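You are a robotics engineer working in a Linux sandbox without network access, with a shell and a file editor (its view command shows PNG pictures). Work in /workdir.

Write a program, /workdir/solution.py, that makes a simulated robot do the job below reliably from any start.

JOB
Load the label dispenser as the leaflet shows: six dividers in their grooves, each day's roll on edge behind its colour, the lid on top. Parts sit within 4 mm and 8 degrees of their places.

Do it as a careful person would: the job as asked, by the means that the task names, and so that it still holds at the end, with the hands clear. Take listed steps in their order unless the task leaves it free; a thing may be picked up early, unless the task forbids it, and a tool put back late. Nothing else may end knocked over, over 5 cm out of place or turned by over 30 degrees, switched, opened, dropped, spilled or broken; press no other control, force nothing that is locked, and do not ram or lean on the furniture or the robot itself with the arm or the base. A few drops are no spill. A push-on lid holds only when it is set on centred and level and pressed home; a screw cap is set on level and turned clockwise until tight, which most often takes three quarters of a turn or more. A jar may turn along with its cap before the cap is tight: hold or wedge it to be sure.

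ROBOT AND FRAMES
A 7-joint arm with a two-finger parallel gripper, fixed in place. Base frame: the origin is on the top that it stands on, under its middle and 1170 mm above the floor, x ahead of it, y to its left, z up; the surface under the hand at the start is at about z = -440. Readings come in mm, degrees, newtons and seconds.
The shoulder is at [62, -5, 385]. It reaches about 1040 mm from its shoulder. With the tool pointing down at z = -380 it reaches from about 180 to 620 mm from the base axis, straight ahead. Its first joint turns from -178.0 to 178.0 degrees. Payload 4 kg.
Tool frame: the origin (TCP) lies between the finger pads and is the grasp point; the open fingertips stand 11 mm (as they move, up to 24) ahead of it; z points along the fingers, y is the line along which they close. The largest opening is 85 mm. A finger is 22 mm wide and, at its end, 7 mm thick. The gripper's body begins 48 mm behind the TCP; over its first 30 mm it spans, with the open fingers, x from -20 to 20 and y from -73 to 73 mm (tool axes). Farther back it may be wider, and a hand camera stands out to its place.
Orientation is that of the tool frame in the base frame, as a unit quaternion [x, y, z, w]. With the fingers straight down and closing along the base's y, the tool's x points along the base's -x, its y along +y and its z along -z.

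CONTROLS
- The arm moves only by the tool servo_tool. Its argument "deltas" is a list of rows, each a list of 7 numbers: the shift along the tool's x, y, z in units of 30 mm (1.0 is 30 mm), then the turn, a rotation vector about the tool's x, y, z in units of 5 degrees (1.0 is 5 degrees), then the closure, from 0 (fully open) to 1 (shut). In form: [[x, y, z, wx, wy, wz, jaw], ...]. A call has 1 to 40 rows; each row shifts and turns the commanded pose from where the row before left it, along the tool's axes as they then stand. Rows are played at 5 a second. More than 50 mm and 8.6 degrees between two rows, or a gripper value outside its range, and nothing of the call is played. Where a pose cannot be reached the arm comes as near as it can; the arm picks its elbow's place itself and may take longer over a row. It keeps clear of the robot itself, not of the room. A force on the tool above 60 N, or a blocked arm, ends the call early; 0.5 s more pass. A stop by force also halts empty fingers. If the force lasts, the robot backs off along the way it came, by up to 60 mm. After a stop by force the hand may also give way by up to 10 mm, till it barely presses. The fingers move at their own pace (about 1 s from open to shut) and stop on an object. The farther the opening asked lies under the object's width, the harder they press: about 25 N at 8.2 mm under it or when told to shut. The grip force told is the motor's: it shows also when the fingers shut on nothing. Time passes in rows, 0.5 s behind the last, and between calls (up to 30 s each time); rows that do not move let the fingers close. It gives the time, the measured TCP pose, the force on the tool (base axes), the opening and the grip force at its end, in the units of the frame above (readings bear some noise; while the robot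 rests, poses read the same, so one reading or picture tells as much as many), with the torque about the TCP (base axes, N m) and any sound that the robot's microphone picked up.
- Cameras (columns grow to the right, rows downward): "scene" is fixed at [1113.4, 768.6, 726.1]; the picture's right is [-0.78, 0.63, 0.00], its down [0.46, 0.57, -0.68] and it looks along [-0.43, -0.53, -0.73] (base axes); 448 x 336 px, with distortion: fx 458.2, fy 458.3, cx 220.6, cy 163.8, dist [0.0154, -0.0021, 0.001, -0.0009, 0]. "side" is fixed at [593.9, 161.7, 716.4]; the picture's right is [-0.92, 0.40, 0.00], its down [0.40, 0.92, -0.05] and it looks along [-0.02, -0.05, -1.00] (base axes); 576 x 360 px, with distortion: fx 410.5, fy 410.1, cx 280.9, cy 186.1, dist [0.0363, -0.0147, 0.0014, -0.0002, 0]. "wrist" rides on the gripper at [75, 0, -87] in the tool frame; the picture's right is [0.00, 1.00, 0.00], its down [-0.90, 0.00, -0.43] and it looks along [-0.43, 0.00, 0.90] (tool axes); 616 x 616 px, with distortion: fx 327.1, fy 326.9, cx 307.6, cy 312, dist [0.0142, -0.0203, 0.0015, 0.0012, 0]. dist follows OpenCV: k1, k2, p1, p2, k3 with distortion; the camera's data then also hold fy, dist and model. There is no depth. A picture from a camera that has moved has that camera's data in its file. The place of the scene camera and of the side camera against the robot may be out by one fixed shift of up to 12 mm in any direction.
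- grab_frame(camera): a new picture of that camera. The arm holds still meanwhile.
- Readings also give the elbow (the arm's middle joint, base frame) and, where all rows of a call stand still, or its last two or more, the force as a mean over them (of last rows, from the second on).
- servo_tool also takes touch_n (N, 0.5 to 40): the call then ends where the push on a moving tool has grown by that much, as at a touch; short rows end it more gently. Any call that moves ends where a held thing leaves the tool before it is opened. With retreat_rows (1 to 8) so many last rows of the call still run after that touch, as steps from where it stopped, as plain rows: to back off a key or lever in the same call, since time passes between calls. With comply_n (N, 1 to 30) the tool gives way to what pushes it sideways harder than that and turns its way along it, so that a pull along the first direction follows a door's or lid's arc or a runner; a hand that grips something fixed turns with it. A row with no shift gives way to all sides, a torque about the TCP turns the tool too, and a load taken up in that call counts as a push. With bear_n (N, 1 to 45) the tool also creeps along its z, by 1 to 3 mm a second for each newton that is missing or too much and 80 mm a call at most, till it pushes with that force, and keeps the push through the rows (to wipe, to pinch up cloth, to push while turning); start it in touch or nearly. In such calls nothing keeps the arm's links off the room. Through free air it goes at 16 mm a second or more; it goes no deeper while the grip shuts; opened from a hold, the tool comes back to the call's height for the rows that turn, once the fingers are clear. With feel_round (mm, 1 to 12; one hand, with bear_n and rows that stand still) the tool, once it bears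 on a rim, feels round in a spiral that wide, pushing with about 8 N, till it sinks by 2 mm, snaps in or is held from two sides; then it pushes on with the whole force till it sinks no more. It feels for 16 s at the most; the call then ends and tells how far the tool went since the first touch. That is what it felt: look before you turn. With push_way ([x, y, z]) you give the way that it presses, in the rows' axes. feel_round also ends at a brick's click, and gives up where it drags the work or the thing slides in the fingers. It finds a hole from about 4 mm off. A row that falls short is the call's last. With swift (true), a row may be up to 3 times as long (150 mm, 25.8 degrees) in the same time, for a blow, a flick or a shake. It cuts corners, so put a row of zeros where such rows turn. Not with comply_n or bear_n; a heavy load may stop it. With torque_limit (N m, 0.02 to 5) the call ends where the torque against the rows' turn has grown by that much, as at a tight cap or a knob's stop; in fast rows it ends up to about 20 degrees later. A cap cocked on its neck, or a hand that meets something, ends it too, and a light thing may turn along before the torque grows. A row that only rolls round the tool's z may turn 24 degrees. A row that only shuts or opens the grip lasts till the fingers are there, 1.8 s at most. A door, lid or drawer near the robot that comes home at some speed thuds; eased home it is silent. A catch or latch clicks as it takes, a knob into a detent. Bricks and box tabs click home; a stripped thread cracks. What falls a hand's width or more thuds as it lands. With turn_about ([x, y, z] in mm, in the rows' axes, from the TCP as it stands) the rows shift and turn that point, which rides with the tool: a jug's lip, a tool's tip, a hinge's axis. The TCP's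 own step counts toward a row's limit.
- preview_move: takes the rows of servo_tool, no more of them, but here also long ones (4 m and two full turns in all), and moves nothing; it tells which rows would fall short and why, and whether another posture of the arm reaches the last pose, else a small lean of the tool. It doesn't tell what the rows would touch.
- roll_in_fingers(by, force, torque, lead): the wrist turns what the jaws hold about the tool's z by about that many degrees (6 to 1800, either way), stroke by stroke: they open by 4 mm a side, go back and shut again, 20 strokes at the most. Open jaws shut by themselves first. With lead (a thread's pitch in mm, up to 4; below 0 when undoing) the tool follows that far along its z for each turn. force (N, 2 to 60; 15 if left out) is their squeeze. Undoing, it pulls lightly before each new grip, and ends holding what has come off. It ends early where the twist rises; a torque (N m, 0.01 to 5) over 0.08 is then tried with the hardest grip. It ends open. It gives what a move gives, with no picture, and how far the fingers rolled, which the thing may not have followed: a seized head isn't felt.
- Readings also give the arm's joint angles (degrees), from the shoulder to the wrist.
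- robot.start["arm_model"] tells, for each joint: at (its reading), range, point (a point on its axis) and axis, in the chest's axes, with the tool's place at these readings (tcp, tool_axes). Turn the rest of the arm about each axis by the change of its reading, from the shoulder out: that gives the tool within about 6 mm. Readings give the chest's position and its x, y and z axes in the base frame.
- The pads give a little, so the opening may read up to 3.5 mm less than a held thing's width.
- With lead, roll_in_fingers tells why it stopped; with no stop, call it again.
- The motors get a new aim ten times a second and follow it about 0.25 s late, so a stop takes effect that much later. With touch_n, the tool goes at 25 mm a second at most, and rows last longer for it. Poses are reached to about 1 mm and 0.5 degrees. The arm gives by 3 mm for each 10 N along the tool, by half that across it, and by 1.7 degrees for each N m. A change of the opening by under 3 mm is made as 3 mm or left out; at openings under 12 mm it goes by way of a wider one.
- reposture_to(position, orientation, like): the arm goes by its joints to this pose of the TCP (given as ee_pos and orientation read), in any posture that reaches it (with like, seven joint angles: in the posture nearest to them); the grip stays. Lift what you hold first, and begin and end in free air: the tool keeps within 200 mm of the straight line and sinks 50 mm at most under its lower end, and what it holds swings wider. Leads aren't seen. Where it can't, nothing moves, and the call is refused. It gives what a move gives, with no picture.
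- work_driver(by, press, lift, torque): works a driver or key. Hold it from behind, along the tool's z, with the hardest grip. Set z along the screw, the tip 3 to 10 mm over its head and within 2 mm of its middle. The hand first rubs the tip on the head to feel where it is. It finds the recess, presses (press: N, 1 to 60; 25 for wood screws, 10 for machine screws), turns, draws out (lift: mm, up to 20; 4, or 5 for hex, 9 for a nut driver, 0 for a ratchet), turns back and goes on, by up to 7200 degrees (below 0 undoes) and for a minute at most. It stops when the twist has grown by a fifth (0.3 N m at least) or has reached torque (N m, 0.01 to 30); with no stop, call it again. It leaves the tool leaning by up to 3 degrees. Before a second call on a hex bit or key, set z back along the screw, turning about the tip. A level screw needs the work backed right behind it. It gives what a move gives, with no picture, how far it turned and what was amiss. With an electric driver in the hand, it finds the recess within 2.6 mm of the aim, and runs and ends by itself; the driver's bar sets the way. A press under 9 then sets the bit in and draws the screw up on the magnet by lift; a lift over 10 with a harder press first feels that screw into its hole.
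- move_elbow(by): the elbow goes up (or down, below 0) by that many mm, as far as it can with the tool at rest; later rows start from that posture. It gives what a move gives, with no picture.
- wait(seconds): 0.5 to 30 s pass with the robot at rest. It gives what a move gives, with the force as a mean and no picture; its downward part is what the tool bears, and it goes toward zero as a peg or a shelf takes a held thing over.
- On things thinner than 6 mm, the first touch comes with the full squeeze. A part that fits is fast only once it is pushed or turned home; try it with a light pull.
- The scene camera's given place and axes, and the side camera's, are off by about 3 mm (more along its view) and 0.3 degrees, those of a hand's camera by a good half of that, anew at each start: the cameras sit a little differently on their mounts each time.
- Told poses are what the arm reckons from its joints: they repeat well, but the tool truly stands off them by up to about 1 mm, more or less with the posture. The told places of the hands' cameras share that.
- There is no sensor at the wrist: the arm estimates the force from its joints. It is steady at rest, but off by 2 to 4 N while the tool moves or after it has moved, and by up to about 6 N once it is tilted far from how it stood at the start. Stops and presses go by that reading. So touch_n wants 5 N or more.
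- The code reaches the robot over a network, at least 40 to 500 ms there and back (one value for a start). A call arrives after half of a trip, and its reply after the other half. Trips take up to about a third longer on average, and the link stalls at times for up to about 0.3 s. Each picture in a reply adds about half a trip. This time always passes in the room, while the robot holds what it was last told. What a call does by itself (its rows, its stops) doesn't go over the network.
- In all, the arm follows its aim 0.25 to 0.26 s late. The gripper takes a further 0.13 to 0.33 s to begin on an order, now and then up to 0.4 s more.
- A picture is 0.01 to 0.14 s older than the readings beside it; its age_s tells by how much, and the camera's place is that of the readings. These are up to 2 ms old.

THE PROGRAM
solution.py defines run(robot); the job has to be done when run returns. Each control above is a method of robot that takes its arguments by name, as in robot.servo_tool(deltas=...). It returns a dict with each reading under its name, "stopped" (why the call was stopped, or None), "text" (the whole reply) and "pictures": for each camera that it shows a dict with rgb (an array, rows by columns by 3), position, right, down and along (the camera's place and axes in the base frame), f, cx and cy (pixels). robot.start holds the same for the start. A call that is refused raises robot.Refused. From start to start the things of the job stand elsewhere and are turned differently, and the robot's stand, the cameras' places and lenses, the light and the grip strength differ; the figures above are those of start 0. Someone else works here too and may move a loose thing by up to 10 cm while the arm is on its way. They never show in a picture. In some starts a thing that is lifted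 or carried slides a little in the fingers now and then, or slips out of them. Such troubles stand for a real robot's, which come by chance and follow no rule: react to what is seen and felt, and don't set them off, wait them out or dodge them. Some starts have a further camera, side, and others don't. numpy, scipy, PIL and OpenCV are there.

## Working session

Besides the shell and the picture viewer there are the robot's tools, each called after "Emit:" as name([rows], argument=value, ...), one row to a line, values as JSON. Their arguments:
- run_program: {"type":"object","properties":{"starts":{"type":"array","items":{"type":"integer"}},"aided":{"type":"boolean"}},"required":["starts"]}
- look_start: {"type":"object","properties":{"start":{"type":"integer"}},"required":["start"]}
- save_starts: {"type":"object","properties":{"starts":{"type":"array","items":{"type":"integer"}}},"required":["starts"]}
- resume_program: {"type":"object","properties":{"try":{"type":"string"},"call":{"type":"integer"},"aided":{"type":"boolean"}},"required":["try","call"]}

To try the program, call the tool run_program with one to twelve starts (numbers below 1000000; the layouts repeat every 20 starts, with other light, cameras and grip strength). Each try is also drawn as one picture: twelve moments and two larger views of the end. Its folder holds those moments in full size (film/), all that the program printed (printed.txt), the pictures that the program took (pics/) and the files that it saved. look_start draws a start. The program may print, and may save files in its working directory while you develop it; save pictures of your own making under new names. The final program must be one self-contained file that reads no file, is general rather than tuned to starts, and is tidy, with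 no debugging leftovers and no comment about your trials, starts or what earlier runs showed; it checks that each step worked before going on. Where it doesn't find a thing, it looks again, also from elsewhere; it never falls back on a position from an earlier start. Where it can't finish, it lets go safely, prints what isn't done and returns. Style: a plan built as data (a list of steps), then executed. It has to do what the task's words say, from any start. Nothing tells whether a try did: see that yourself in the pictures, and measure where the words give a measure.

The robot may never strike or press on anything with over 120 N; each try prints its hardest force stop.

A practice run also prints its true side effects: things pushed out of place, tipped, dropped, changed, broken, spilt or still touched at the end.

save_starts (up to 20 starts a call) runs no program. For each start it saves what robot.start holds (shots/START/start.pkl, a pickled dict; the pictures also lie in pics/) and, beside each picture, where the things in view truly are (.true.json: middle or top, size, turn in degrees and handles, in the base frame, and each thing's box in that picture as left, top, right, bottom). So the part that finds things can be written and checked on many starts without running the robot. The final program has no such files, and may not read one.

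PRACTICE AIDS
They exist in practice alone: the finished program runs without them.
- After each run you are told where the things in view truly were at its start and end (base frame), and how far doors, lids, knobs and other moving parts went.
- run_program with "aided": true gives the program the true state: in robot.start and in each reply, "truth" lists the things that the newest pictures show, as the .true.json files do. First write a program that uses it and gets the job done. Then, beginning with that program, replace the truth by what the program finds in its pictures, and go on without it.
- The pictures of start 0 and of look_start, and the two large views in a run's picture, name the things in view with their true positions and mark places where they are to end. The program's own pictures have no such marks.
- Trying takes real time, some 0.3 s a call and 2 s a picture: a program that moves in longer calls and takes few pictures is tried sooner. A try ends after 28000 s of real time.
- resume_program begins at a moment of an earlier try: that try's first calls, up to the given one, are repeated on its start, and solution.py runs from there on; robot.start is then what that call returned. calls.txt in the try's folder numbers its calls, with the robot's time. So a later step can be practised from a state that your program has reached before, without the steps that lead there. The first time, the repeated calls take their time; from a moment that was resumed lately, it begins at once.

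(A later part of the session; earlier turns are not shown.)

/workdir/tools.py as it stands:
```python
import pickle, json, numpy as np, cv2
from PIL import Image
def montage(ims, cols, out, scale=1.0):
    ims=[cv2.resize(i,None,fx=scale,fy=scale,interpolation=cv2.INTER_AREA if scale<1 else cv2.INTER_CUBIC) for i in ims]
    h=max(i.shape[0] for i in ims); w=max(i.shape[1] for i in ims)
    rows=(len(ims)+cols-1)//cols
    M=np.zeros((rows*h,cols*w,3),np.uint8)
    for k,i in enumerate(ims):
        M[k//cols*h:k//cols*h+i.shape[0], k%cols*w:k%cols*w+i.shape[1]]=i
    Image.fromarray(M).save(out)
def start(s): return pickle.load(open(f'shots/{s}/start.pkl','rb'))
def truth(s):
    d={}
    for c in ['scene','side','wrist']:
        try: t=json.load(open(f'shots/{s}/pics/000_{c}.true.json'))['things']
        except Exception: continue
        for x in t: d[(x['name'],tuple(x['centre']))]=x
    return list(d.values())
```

View /workdir/v/a.png

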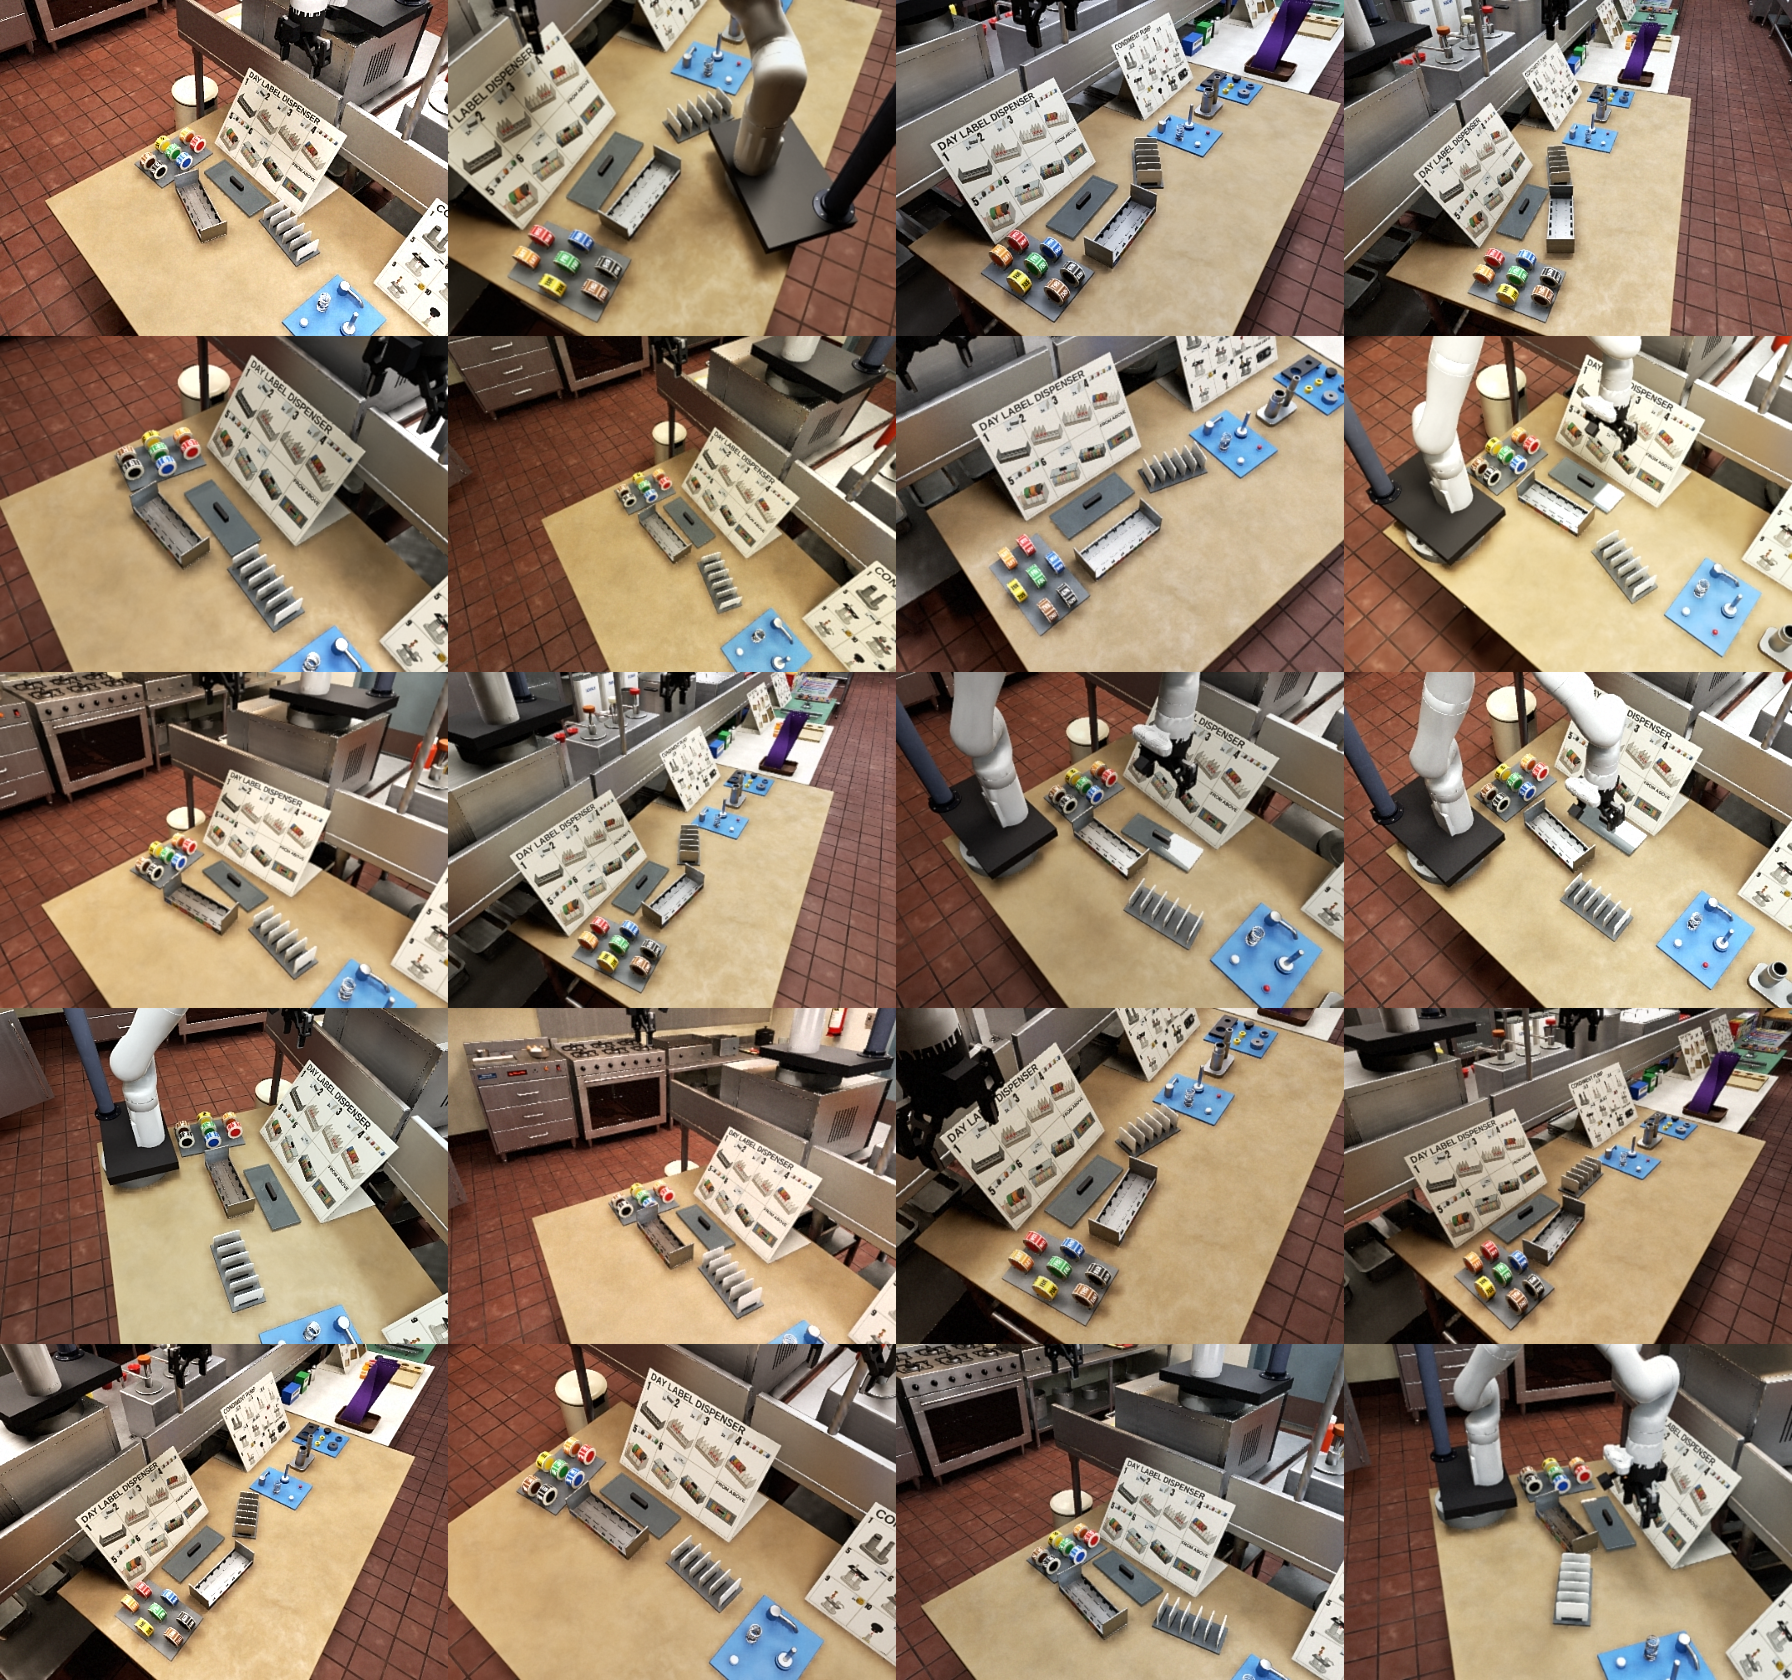

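View /workdir/v/b.png

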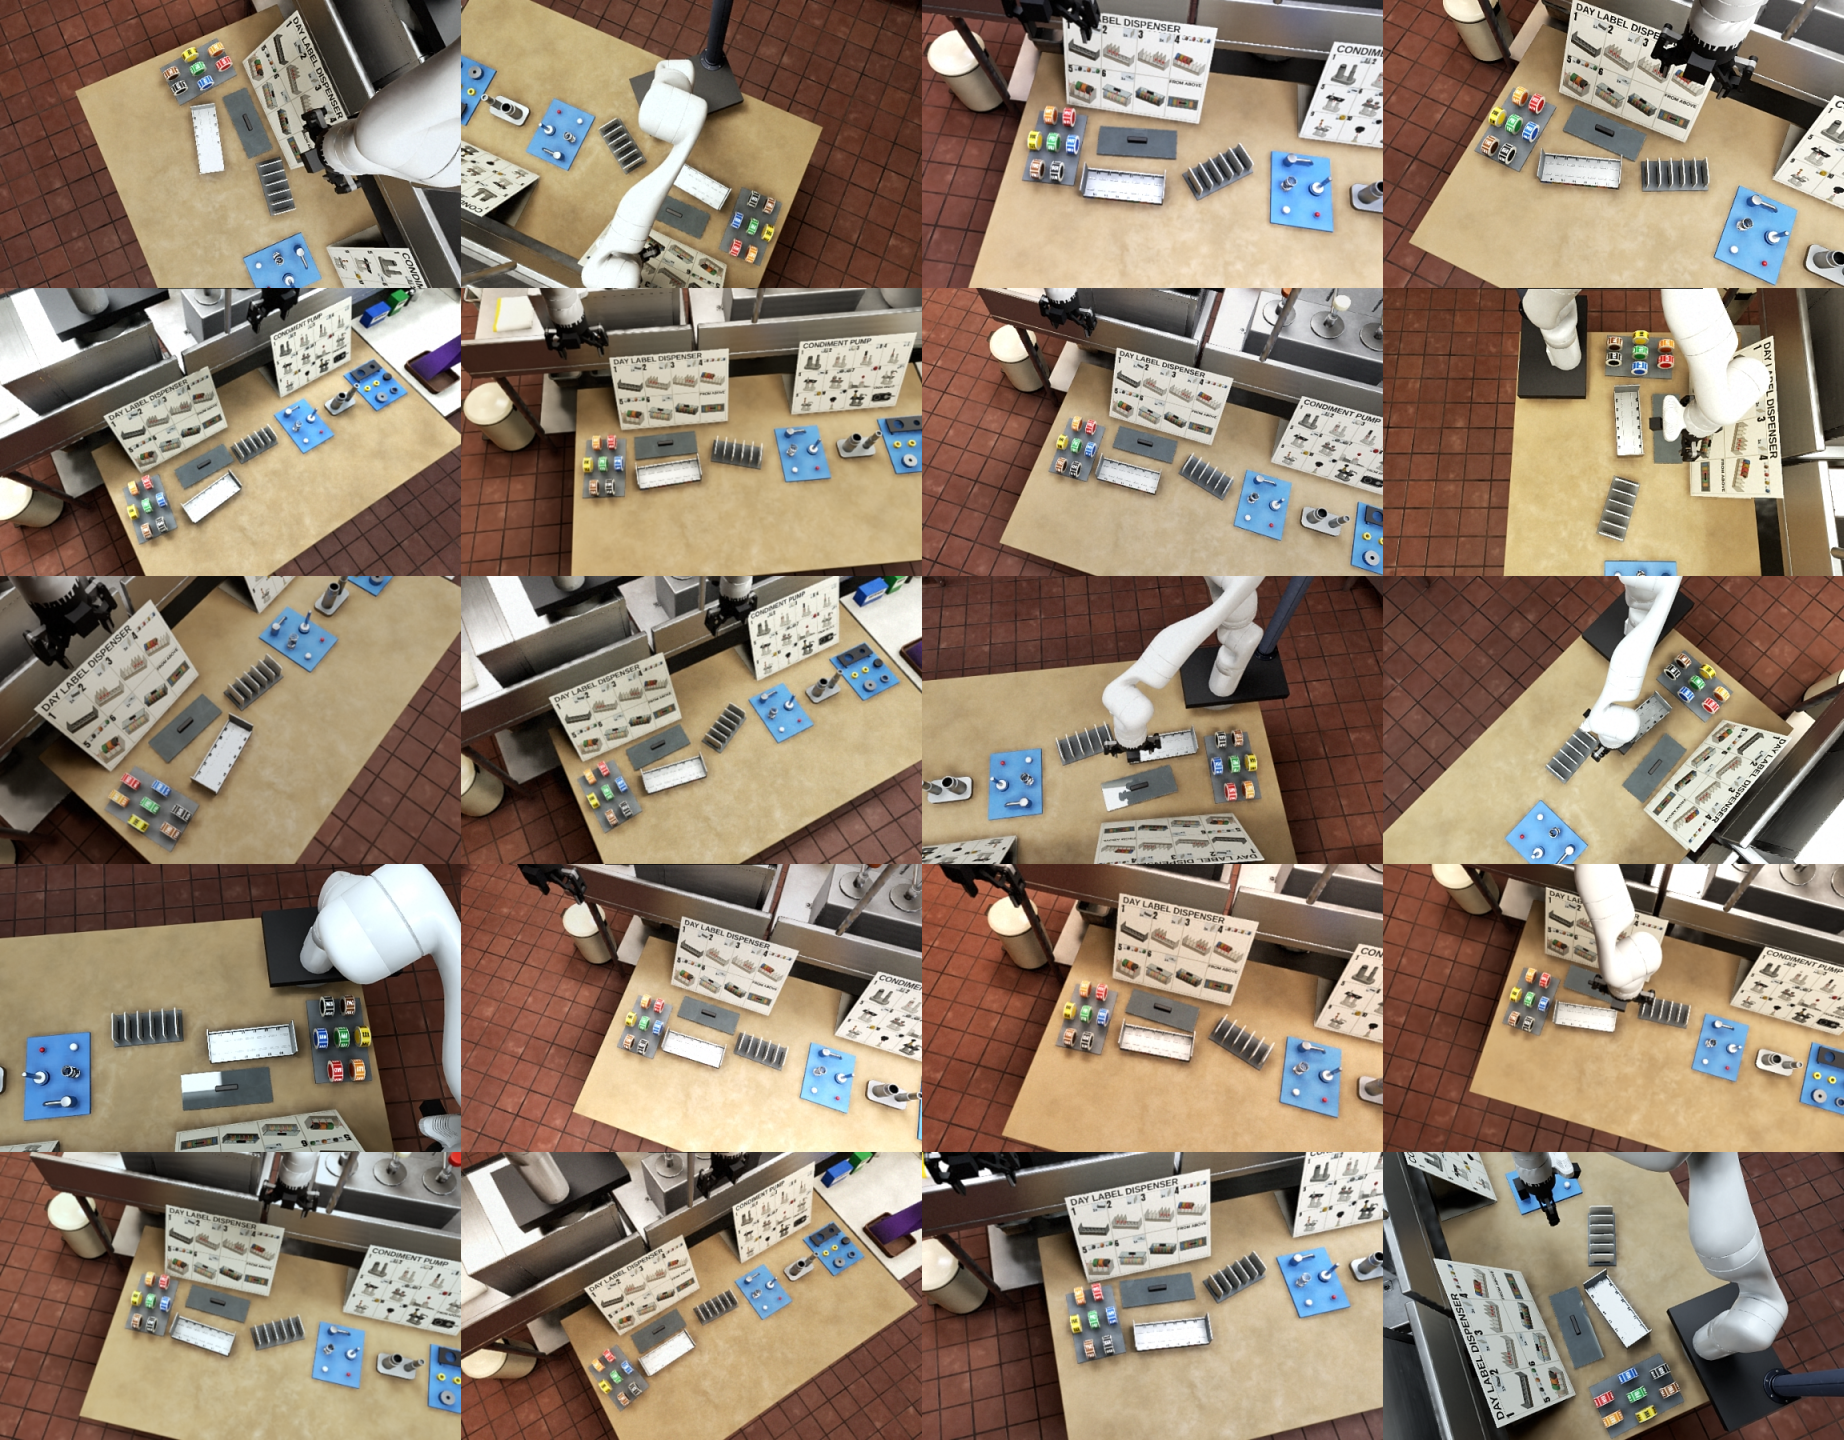

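```bash
cd /workdir; cat > solution.py <<'E'
import numpy as np, pickle, time
from scipy.spatial.transform import Rotation as Rot
def pose(r): return np.array(r['ee_pos'],float), Rot.from_quat(r['orientation']).as_matrix()
def rows_to(p0,R0,p1,R1,jaw,step=40,turn=7):
    rv=Rot.from_matrix(R0.T@R1).as_rotvec()
    n=int(max(1,np.ceil(np.linalg.norm(p1-p0)/step),np.ceil(np.degrees(np.linalg.norm(rv))/turn)))
    out=[];R=R0
    for i in range(n):
        out.append([*(R.T@(p1-p0)/n/30),*(np.degrees(rv)/n/5),jaw]); R=R@Rot.from_rotvec(rv/n).as_matrix()
    return [[float(x) for x in r] for r in out]
def down(yaw,tilt=0):
    return Rot.from_euler('z',yaw,degrees=True).as_matrix()@Rot.from_euler('y',180-tilt,degrees=True).as_matrix()
def run(robot):
    S={'r':robot.start}; shots=[]
    T={t['name']:t for t in robot.start['truth']}
    print(robot.start['truth'])
    def go(p,R,jaw=0):
        p0,R0=pose(S['r']); rows=rows_to(p0,R0,np.array(p,float),R,jaw)
        for i in range(0,len(rows),40):
            t=time.time(); S['r']=robot.servo_tool(deltas=rows[i:i+40])
        print(np.round(p),S['r']['text'],list(S['r']['pictures']),time.time()-t)
    def look(target,yaw,tilt,dist):
        R=down(yaw,tilt); al=R@np.array([-.431,0,.902]); p=np.array(target)-al*dist-R@np.array([75,0,-87])
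        p0,R0=pose(S['r'])
        go([p0[0],p0[1],max(p0[2],230)],R0); go([p[0],p[1],max(p[2],230)],R); go(p,R)
        r=robot.grab_frame(camera='wrist'); print(r['text'],r.keys()); shots.append(r)
    d=np.array(T['label dispenser']['centre'])
    look([540,-200,130],0,15,330)
    look([540,-100,130],0,15,250)
    look([540,-290,130],0,15,250)
    look(d,0,0,220)
    look(d,0,20,230)
    look(d+[0,50,0],0,-15,200)
    look(d+[0,0,0],80,0,230)
    look([230,-470,36],0,0,220)
    look([230,-470,36],-90,0,220)
    look([300,47,34],0,0,230)
    look([389,-210,18],0,0,220)
    pickle.dump(shots,open('shots.pkl','wb'))
E
```

```text
(no output)
```

Emit:
run_program(starts=[7], aided=true)

```text
start 7: the program ran to its end; ended at 50 s after 44 calls; force stops 0; side effects: none; picture: runs/002_start7/film.png
truly, at the start (base frame, mm): label dispenser middle [260.0, -195.0, 35.0], turned -87.0 degrees; divider middle [252.0, -393.0, 36.0], turned -107.0 degrees; divider middle [242.0, -424.0, 36.0], turned -107.0 degrees; divider middle [232.0, -456.0, 36.0], turned -107.0 degrees; divider middle [223.0, -487.0, 36.0], turned -107.0 degrees; divider middle [213.0, -519.0, 36.0], turned -107.0 degrees; divider middle [203.0, -551.0, 36.0], turned -107.0 degrees; monday label roll middle [298.0, -9.0, 34.0], turned 177.0 degrees; tuesday label roll middle [303.0, 103.0, 34.0], turned 177.0 degrees; wednesday label roll middle [387.0, 15.0, 34.0], turned 177.0 degrees; thursday label roll middle [214.0, 79.0, 34.0], turned 177.0 degrees; friday label roll middle [300.0, 47.0, 34.0], turned 177.0 degrees; saturday label roll middle [390.0, 71.0, 34.0], turned 177.0 degrees; sunday label roll middle [211.0, 23.0, 34.0], turned 177.0 degrees; dispenser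 lid middle [389.0, -210.0, 18.0], turned -90.0 degrees; leaflet middle [562.0, -225.0, 133.0], turned -92.0 degrees
truly, at the end (base frame, mm): label dispenser middle [260.0, -195.0, 35.0], turned -87.0 degrees; divider middle [252.0, -393.0, 36.0], turned -107.0 degrees; divider middle [242.0, -424.0, 36.0], turned -107.0 degrees; divider middle [232.0, -456.0, 36.0], turned -107.0 degrees; divider middle [223.0, -487.0, 36.0], turned -107.0 degrees; divider middle [213.0, -519.0, 36.0], turned -107.0 degrees; divider middle [203.0, -551.0, 36.0], turned -107.0 degrees; monday label roll middle [298.0, -9.0, 34.0], turned 177.0 degrees; tuesday label roll middle [303.0, 103.0, 34.0], turned 177.0 degrees; wednesday label roll middle [387.0, 15.0, 34.0], turned 177.0 degrees; thursday label roll middle [214.0, 79.0, 34.0], turned 177.0 degrees; friday label roll middle [300.0, 47.0, 34.0], turned 177.0 degrees; saturday label roll middle [390.0, 71.0, 34.0], turned 177.0 degrees; sunday label roll middle [211.0, 23.0, 34.0], turned 177.0 degrees; dispenser lid middle [389.0, -210.0, 18.0], turned -90.0 degrees; leaflet middle [562.0, -225.0, 133.0], turned -92.0 degrees
ist_force: [-0.8, -1.0, 0.6]
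moment: [0.13, -0.14, 0.07]
gripper_width: 85.1
finger_force: 0.0
joint angles: [60.6, 8.0, 54.5, 141.5, -11.2, 34.4, -177.0]
elbow: [98.0, 52.0, 801.1]
joints allow a turn about the tool's z of: [90.0, -360.0]
chest position: [-0.2, 0.1, 384.9]
chest axes: [[1.0, 0.0, 0.0], [0.0, 1.0, 0.0], [0.0, 0.0, 1.0]] [] 3.032960891723633
[276.  47. 154.] time_s: 45.2
ee_pos: [275.2, 47.6, 188.7]
orientation: [0.0, 1.0, 0.001, 0.0]
wrist_force: [-0.3, -1.1, 1.0]
moment: [0.04, 0.01, 0.13]
gripper_width: 85.1
finger_force: 0.1
joint angles: [31.8, 15.2, 24.0, 144.8, -16.8, 22.1, -172.8]
elbow: [158.9, 54.1, 789.9]
out of reach, approached as far as the arm can: row 2 (row 2: joint 4 at its end (1 is at the shoulder); short by 34.0 mm and 0.0 degrees)
joints allow a turn about the tool's z of: [10.0, -360.0]
chest position: [-0.2, 0.1, 384.9]
chest axes: [[1.0, 0.0, 0.0], [0.0, 1.0, 0.0], [0.0, 0.0, 1.0]] [] 1.6791739463806152
taken dict_keys(['stopped', 'text', 'taken', 'truth', 'pictures'])
[275.  48. 230.] time_s: 46.4
ee_pos: [275.4, 47.1, 229.5]
orientation: [0.0, 1.0, 0.004, 0.002]
wrist_force: [-0.5, -0.6, -0.1]
moment: [-0.03, -0.04, -0.21]
gripper_width: 85.1
finger_force: 0.0
joint angles: [58.7, 8.1, 53.3, 141.8, -12.3, 33.8, -175.5]
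elbow: [99.9, 50.8, 801.1]
joints allow a turn about the tool's z of: [90.0, -360.0]
chest position: [-0.2, 0.1, 384.9]
chest axes: [[1.0, 0.0, 0.0], [0.0, 1.0, 0.0], [0.0, 0.0, 1.0]] [] 1.1964654922485352
[ 369. -210.  230.] time_s: 48.6
ee_pos: [368.9, -210.0, 230.1]
orientation: [-0.001, 1.0, -0.002, 0.0]
wrist_force: [-0.8, -0.2, 0.0]
moment: [-0.07, 0.02, -0.13]
gripper_width: 85.1
finger_force: 0.0
joint angles: [0.8, 28.1, 48.3, 116.4, -28.3, 47.5, -116.1]
elbow: [263.0, -5.0, 754.1]
joints allow a turn about the tool's z of: [100.0, -360.0]
chest position: [-0.2, 0.1, 384.9]
chest axes: [[1.0, -0.0001, 0.0], [0.0001, 1.0, 0.0], [0.0, 0.0, 1.0]] [] 1.6652207374572754
[ 369. -210.  129.] time_s: 49.9
ee_pos: [369.4, -210.4, 130.0]
orientation: [0.003, 1.0, 0.001, 0.0]
wrist_force: [-0.8, -1.2, 0.9]
moment: [0.08, -0.09, 0.01]
gripper_width: 85.1
finger_force: 0.1
joint angles: [-9.3, 39.6, 35.6, 121.1, -43.5, 32.8, -103.5]
elbow: [327.0, -50.1, 706.9]
joints allow a turn about the tool's z of: [90.0, -360.0]
chest position: [-0.2, 0.1, 384.9]
chest axes: [[1.0, 0.0, 0.0], [0.0, 1.0, 0.0], [0.0, 0.0, 1.0]] [] 1.1040582656860352
taken dict_keys(['stopped', 'text', 'taken', 'truth', 'pictures'])
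```

```bash
cd /workdir; ls -R runs/002_start7 | head -60; cat runs/002_start7/calls.txt | cut -c1-200 | head -20; grep -A4 -E "^\[" runs/002_start7/printed.txt | grep -E "^\[|ee_pos" | paste - - | cut -c1-120; grep "out of" runs/002_start7/printed.txt; head -1 runs/002_start7/printed.txt | tail -c 500
python3 -c "
from tools import *
s=pickle.load(open('runs/002_start7/shots.pkl','rb'))
im=[x['pictures']['wrist']['rgb'] for x in s]
montage(im[:3],3,'v/a.png'); montage(im[3:7],2,'v/b.png',1.5); montage(im[7:],2,'v/c.png',1.5)"
```

```text
runs/002_start7:
calls.txt
film
film.png
pics
printed.txt
shots.pkl
solution.py

runs/002_start7/film:
00_0s.png
01_5s.png
02_10s.png
03_10s.png
04_16s.png
05_22s.png
06_27s.png
07_33s.png
08_38s.png
09_38s.png
10_45s.png
11_50s.png

runs/002_start7/pics:
000_scene.json
000_scene.png
000_side.json
000_side.png
000_wrist.json
000_wrist.png
004_wrist.json
004_wrist.png
009_wrist.json
009_wrist.png
013_wrist.json
013_wrist.png
018_wrist.json
018_wrist.png
023_wrist.json
023_wrist.png
028_wrist.json
028_wrist.png
033_wrist.json
033_wrist.png
038_wrist.json
038_wrist.png
043_wrist.json
043_wrist.png
048_wrist.json
048_wrist.png
052_wrist.json
052_wrist.png
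1 0.8 s servo_tool
2 2.1 s servo_tool
3 2.9 s servo_tool
4 2.9 s grab_frame
5 3.7 s servo_tool
6 5.1 s servo_tool
7 5.9 s servo_tool
8 5.9 s grab_frame
9 6.8 s servo_tool
10 8.5 s servo_tool
11 9.2 s servo_tool
12 9.3 s grab_frame
13 10.1 s servo_tool
14 12.1 s servo_tool
15 13.3 s servo_tool
16 13.4 s grab_frame
17 14.6 s servo_tool
18 16.4 s servo_tool
19 17.8 s servo_tool
20 17.8 s grab_frame
[{'name': 'label dispenser', 'centre': [260.0, -195.0, 35.0], 'size': [229.0, 84.0, 70.0], 'yaw': -87.0, 'tilt': 0, 'foo
ee_pos: [376.1, -284.1, 275.5]	[ 421. -200.  316.] time_s: 2.1
ee_pos: [420.5, -199.8, 316.4]	[ 421. -200.  316.] time_s: 2.9
ee_pos: [420.4, -200.2, 316.0]	[ 420. -200.  316.] time_s: 3.7
ee_pos: [420.3, -200.3, 315.8]	[ 473. -100.  255.] time_s: 5.1
ee_pos: [473.1, -99.0, 254.9]	[ 473. -100.  255.] time_s: 5.9
ee_pos: [471.8, -100.8, 255.9]	[ 472. -101.  256.] time_s: 6.8
ee_pos: [471.9, -100.9, 255.9]	[ 473. -290.  255.] time_s: 8.5
ee_pos: [471.5, -289.9, 254.5]	[ 473. -290.  255.] time_s: 9.2
ee_pos: [472.0, -290.3, 256.0]	[ 472. -290.  256.] time_s: 10.1
ee_pos: [472.0, -290.2, 255.7]	[ 240. -195.  230.] time_s: 12.1
ee_pos: [240.3, -195.5, 231.9]	[ 240. -195.  146.] time_s: 13.3
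ee_pos: [239.0, -194.0, 146.1]	[ 239. -194.  230.] time_s: 14.6
ee_pos: [239.0, -193.9, 230.4]	[ 196. -195.  230.] time_s: 16.4
ee_pos: [197.0, -194.8, 229.8]	[ 196. -195.  140.] time_s: 17.8
ee_pos: [196.9, -195.4, 225.5]	[ 197. -195.  230.] time_s: 18.6
ee_pos: [196.9, -195.5, 230.5]	[ 273. -145.  230.] time_s: 21.0
ee_pos: [273.0, -145.2, 230.8]	[ 273. -145.  128.] time_s: 22.2
ee_pos: [273.6, -144.3, 127.5]	[ 274. -144.  230.] time_s: 23.5
ee_pos: [274.2, -144.3, 230.3]	[ 256. -219.  230.] time_s: 26.4
ee_pos: [255.5, -219.0, 230.4]	[ 256. -219.  155.] time_s: 27.4
ee_pos: [256.0, -218.8, 155.0]	[ 256. -219.  230.] time_s: 28.5
ee_pos: [255.9, -217.7, 230.7]	[ 210. -470.  230.] time_s: 31.4
ee_pos: [210.6, -471.3, 229.2]	[ 210. -470.  147.] time_s: 32.6
ee_pos: [210.8, -469.6, 146.9]	[ 211. -470.  230.] time_s: 33.9
ee_pos: [211.1, -469.6, 230.6]	[ 230. -450.  230.] time_s: 37.1
ee_pos: [229.8, -449.9, 230.4]	[ 230. -450.  147.] time_s: 38.5
ee_pos: [230.3, -449.6, 147.3]	[ 230. -450.  230.] time_s: 39.7
ee_pos: [230.2, -450.6, 230.6]	[276.  47. 230.] time_s: 43.3
ee_pos: [274.8, 47.4, 231.1]	[276.  47. 154.] time_s: 45.2
ee_pos: [275.2, 47.6, 188.7]	[275.  48. 230.] time_s: 46.4
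ee_pos: [275.4, 47.1, 229.5]	[ 369. -210.  230.] time_s: 48.6
ee_pos: [368.9, -210.0, 230.1]	[ 369. -210.  129.] time_s: 49.9
ee_pos: [369.4, -210.4, 130.0]	
out of reach, approached as far as the arm can: row 1 (row 1: joint 4 at its end (1 is at the shoulder); short by 26.0 mm and 0.0 degrees)
out of reach, approached as far as the arm can: row 2 (row 2: joint 4 at its end (1 is at the shoulder); short by 34.0 mm and 0.0 degrees)
': [55.0, 55.0, 25.0], 'yaw': 177.0, 'tilt': 90, 'foot_top_z': [6.0, 61.0]}, {'name': 'sunday label roll', 'centre': [211.0, 23.0, 34.0], 'size': [55.0, 55.0, 25.0], 'yaw': 177.0, 'tilt': 90, 'foot_top_z': [6.0, 61.0]}, {'name': 'dispenser lid', 'centre': [389.0, -210.0, 18.0], 'size': [237.0, 92.0, 36.0], 'yaw': -90.0, 'tilt': 0, 'foot_top_z': [0.0, 36.0]}, {'name': 'leaflet', 'centre': [562.0, -225.0, 133.0], 'size': [420.0, 193.0, 265.0], 'yaw': -92.0, 'tilt': 0, 'foot_top_z': [0.0, 265.0]}]
```

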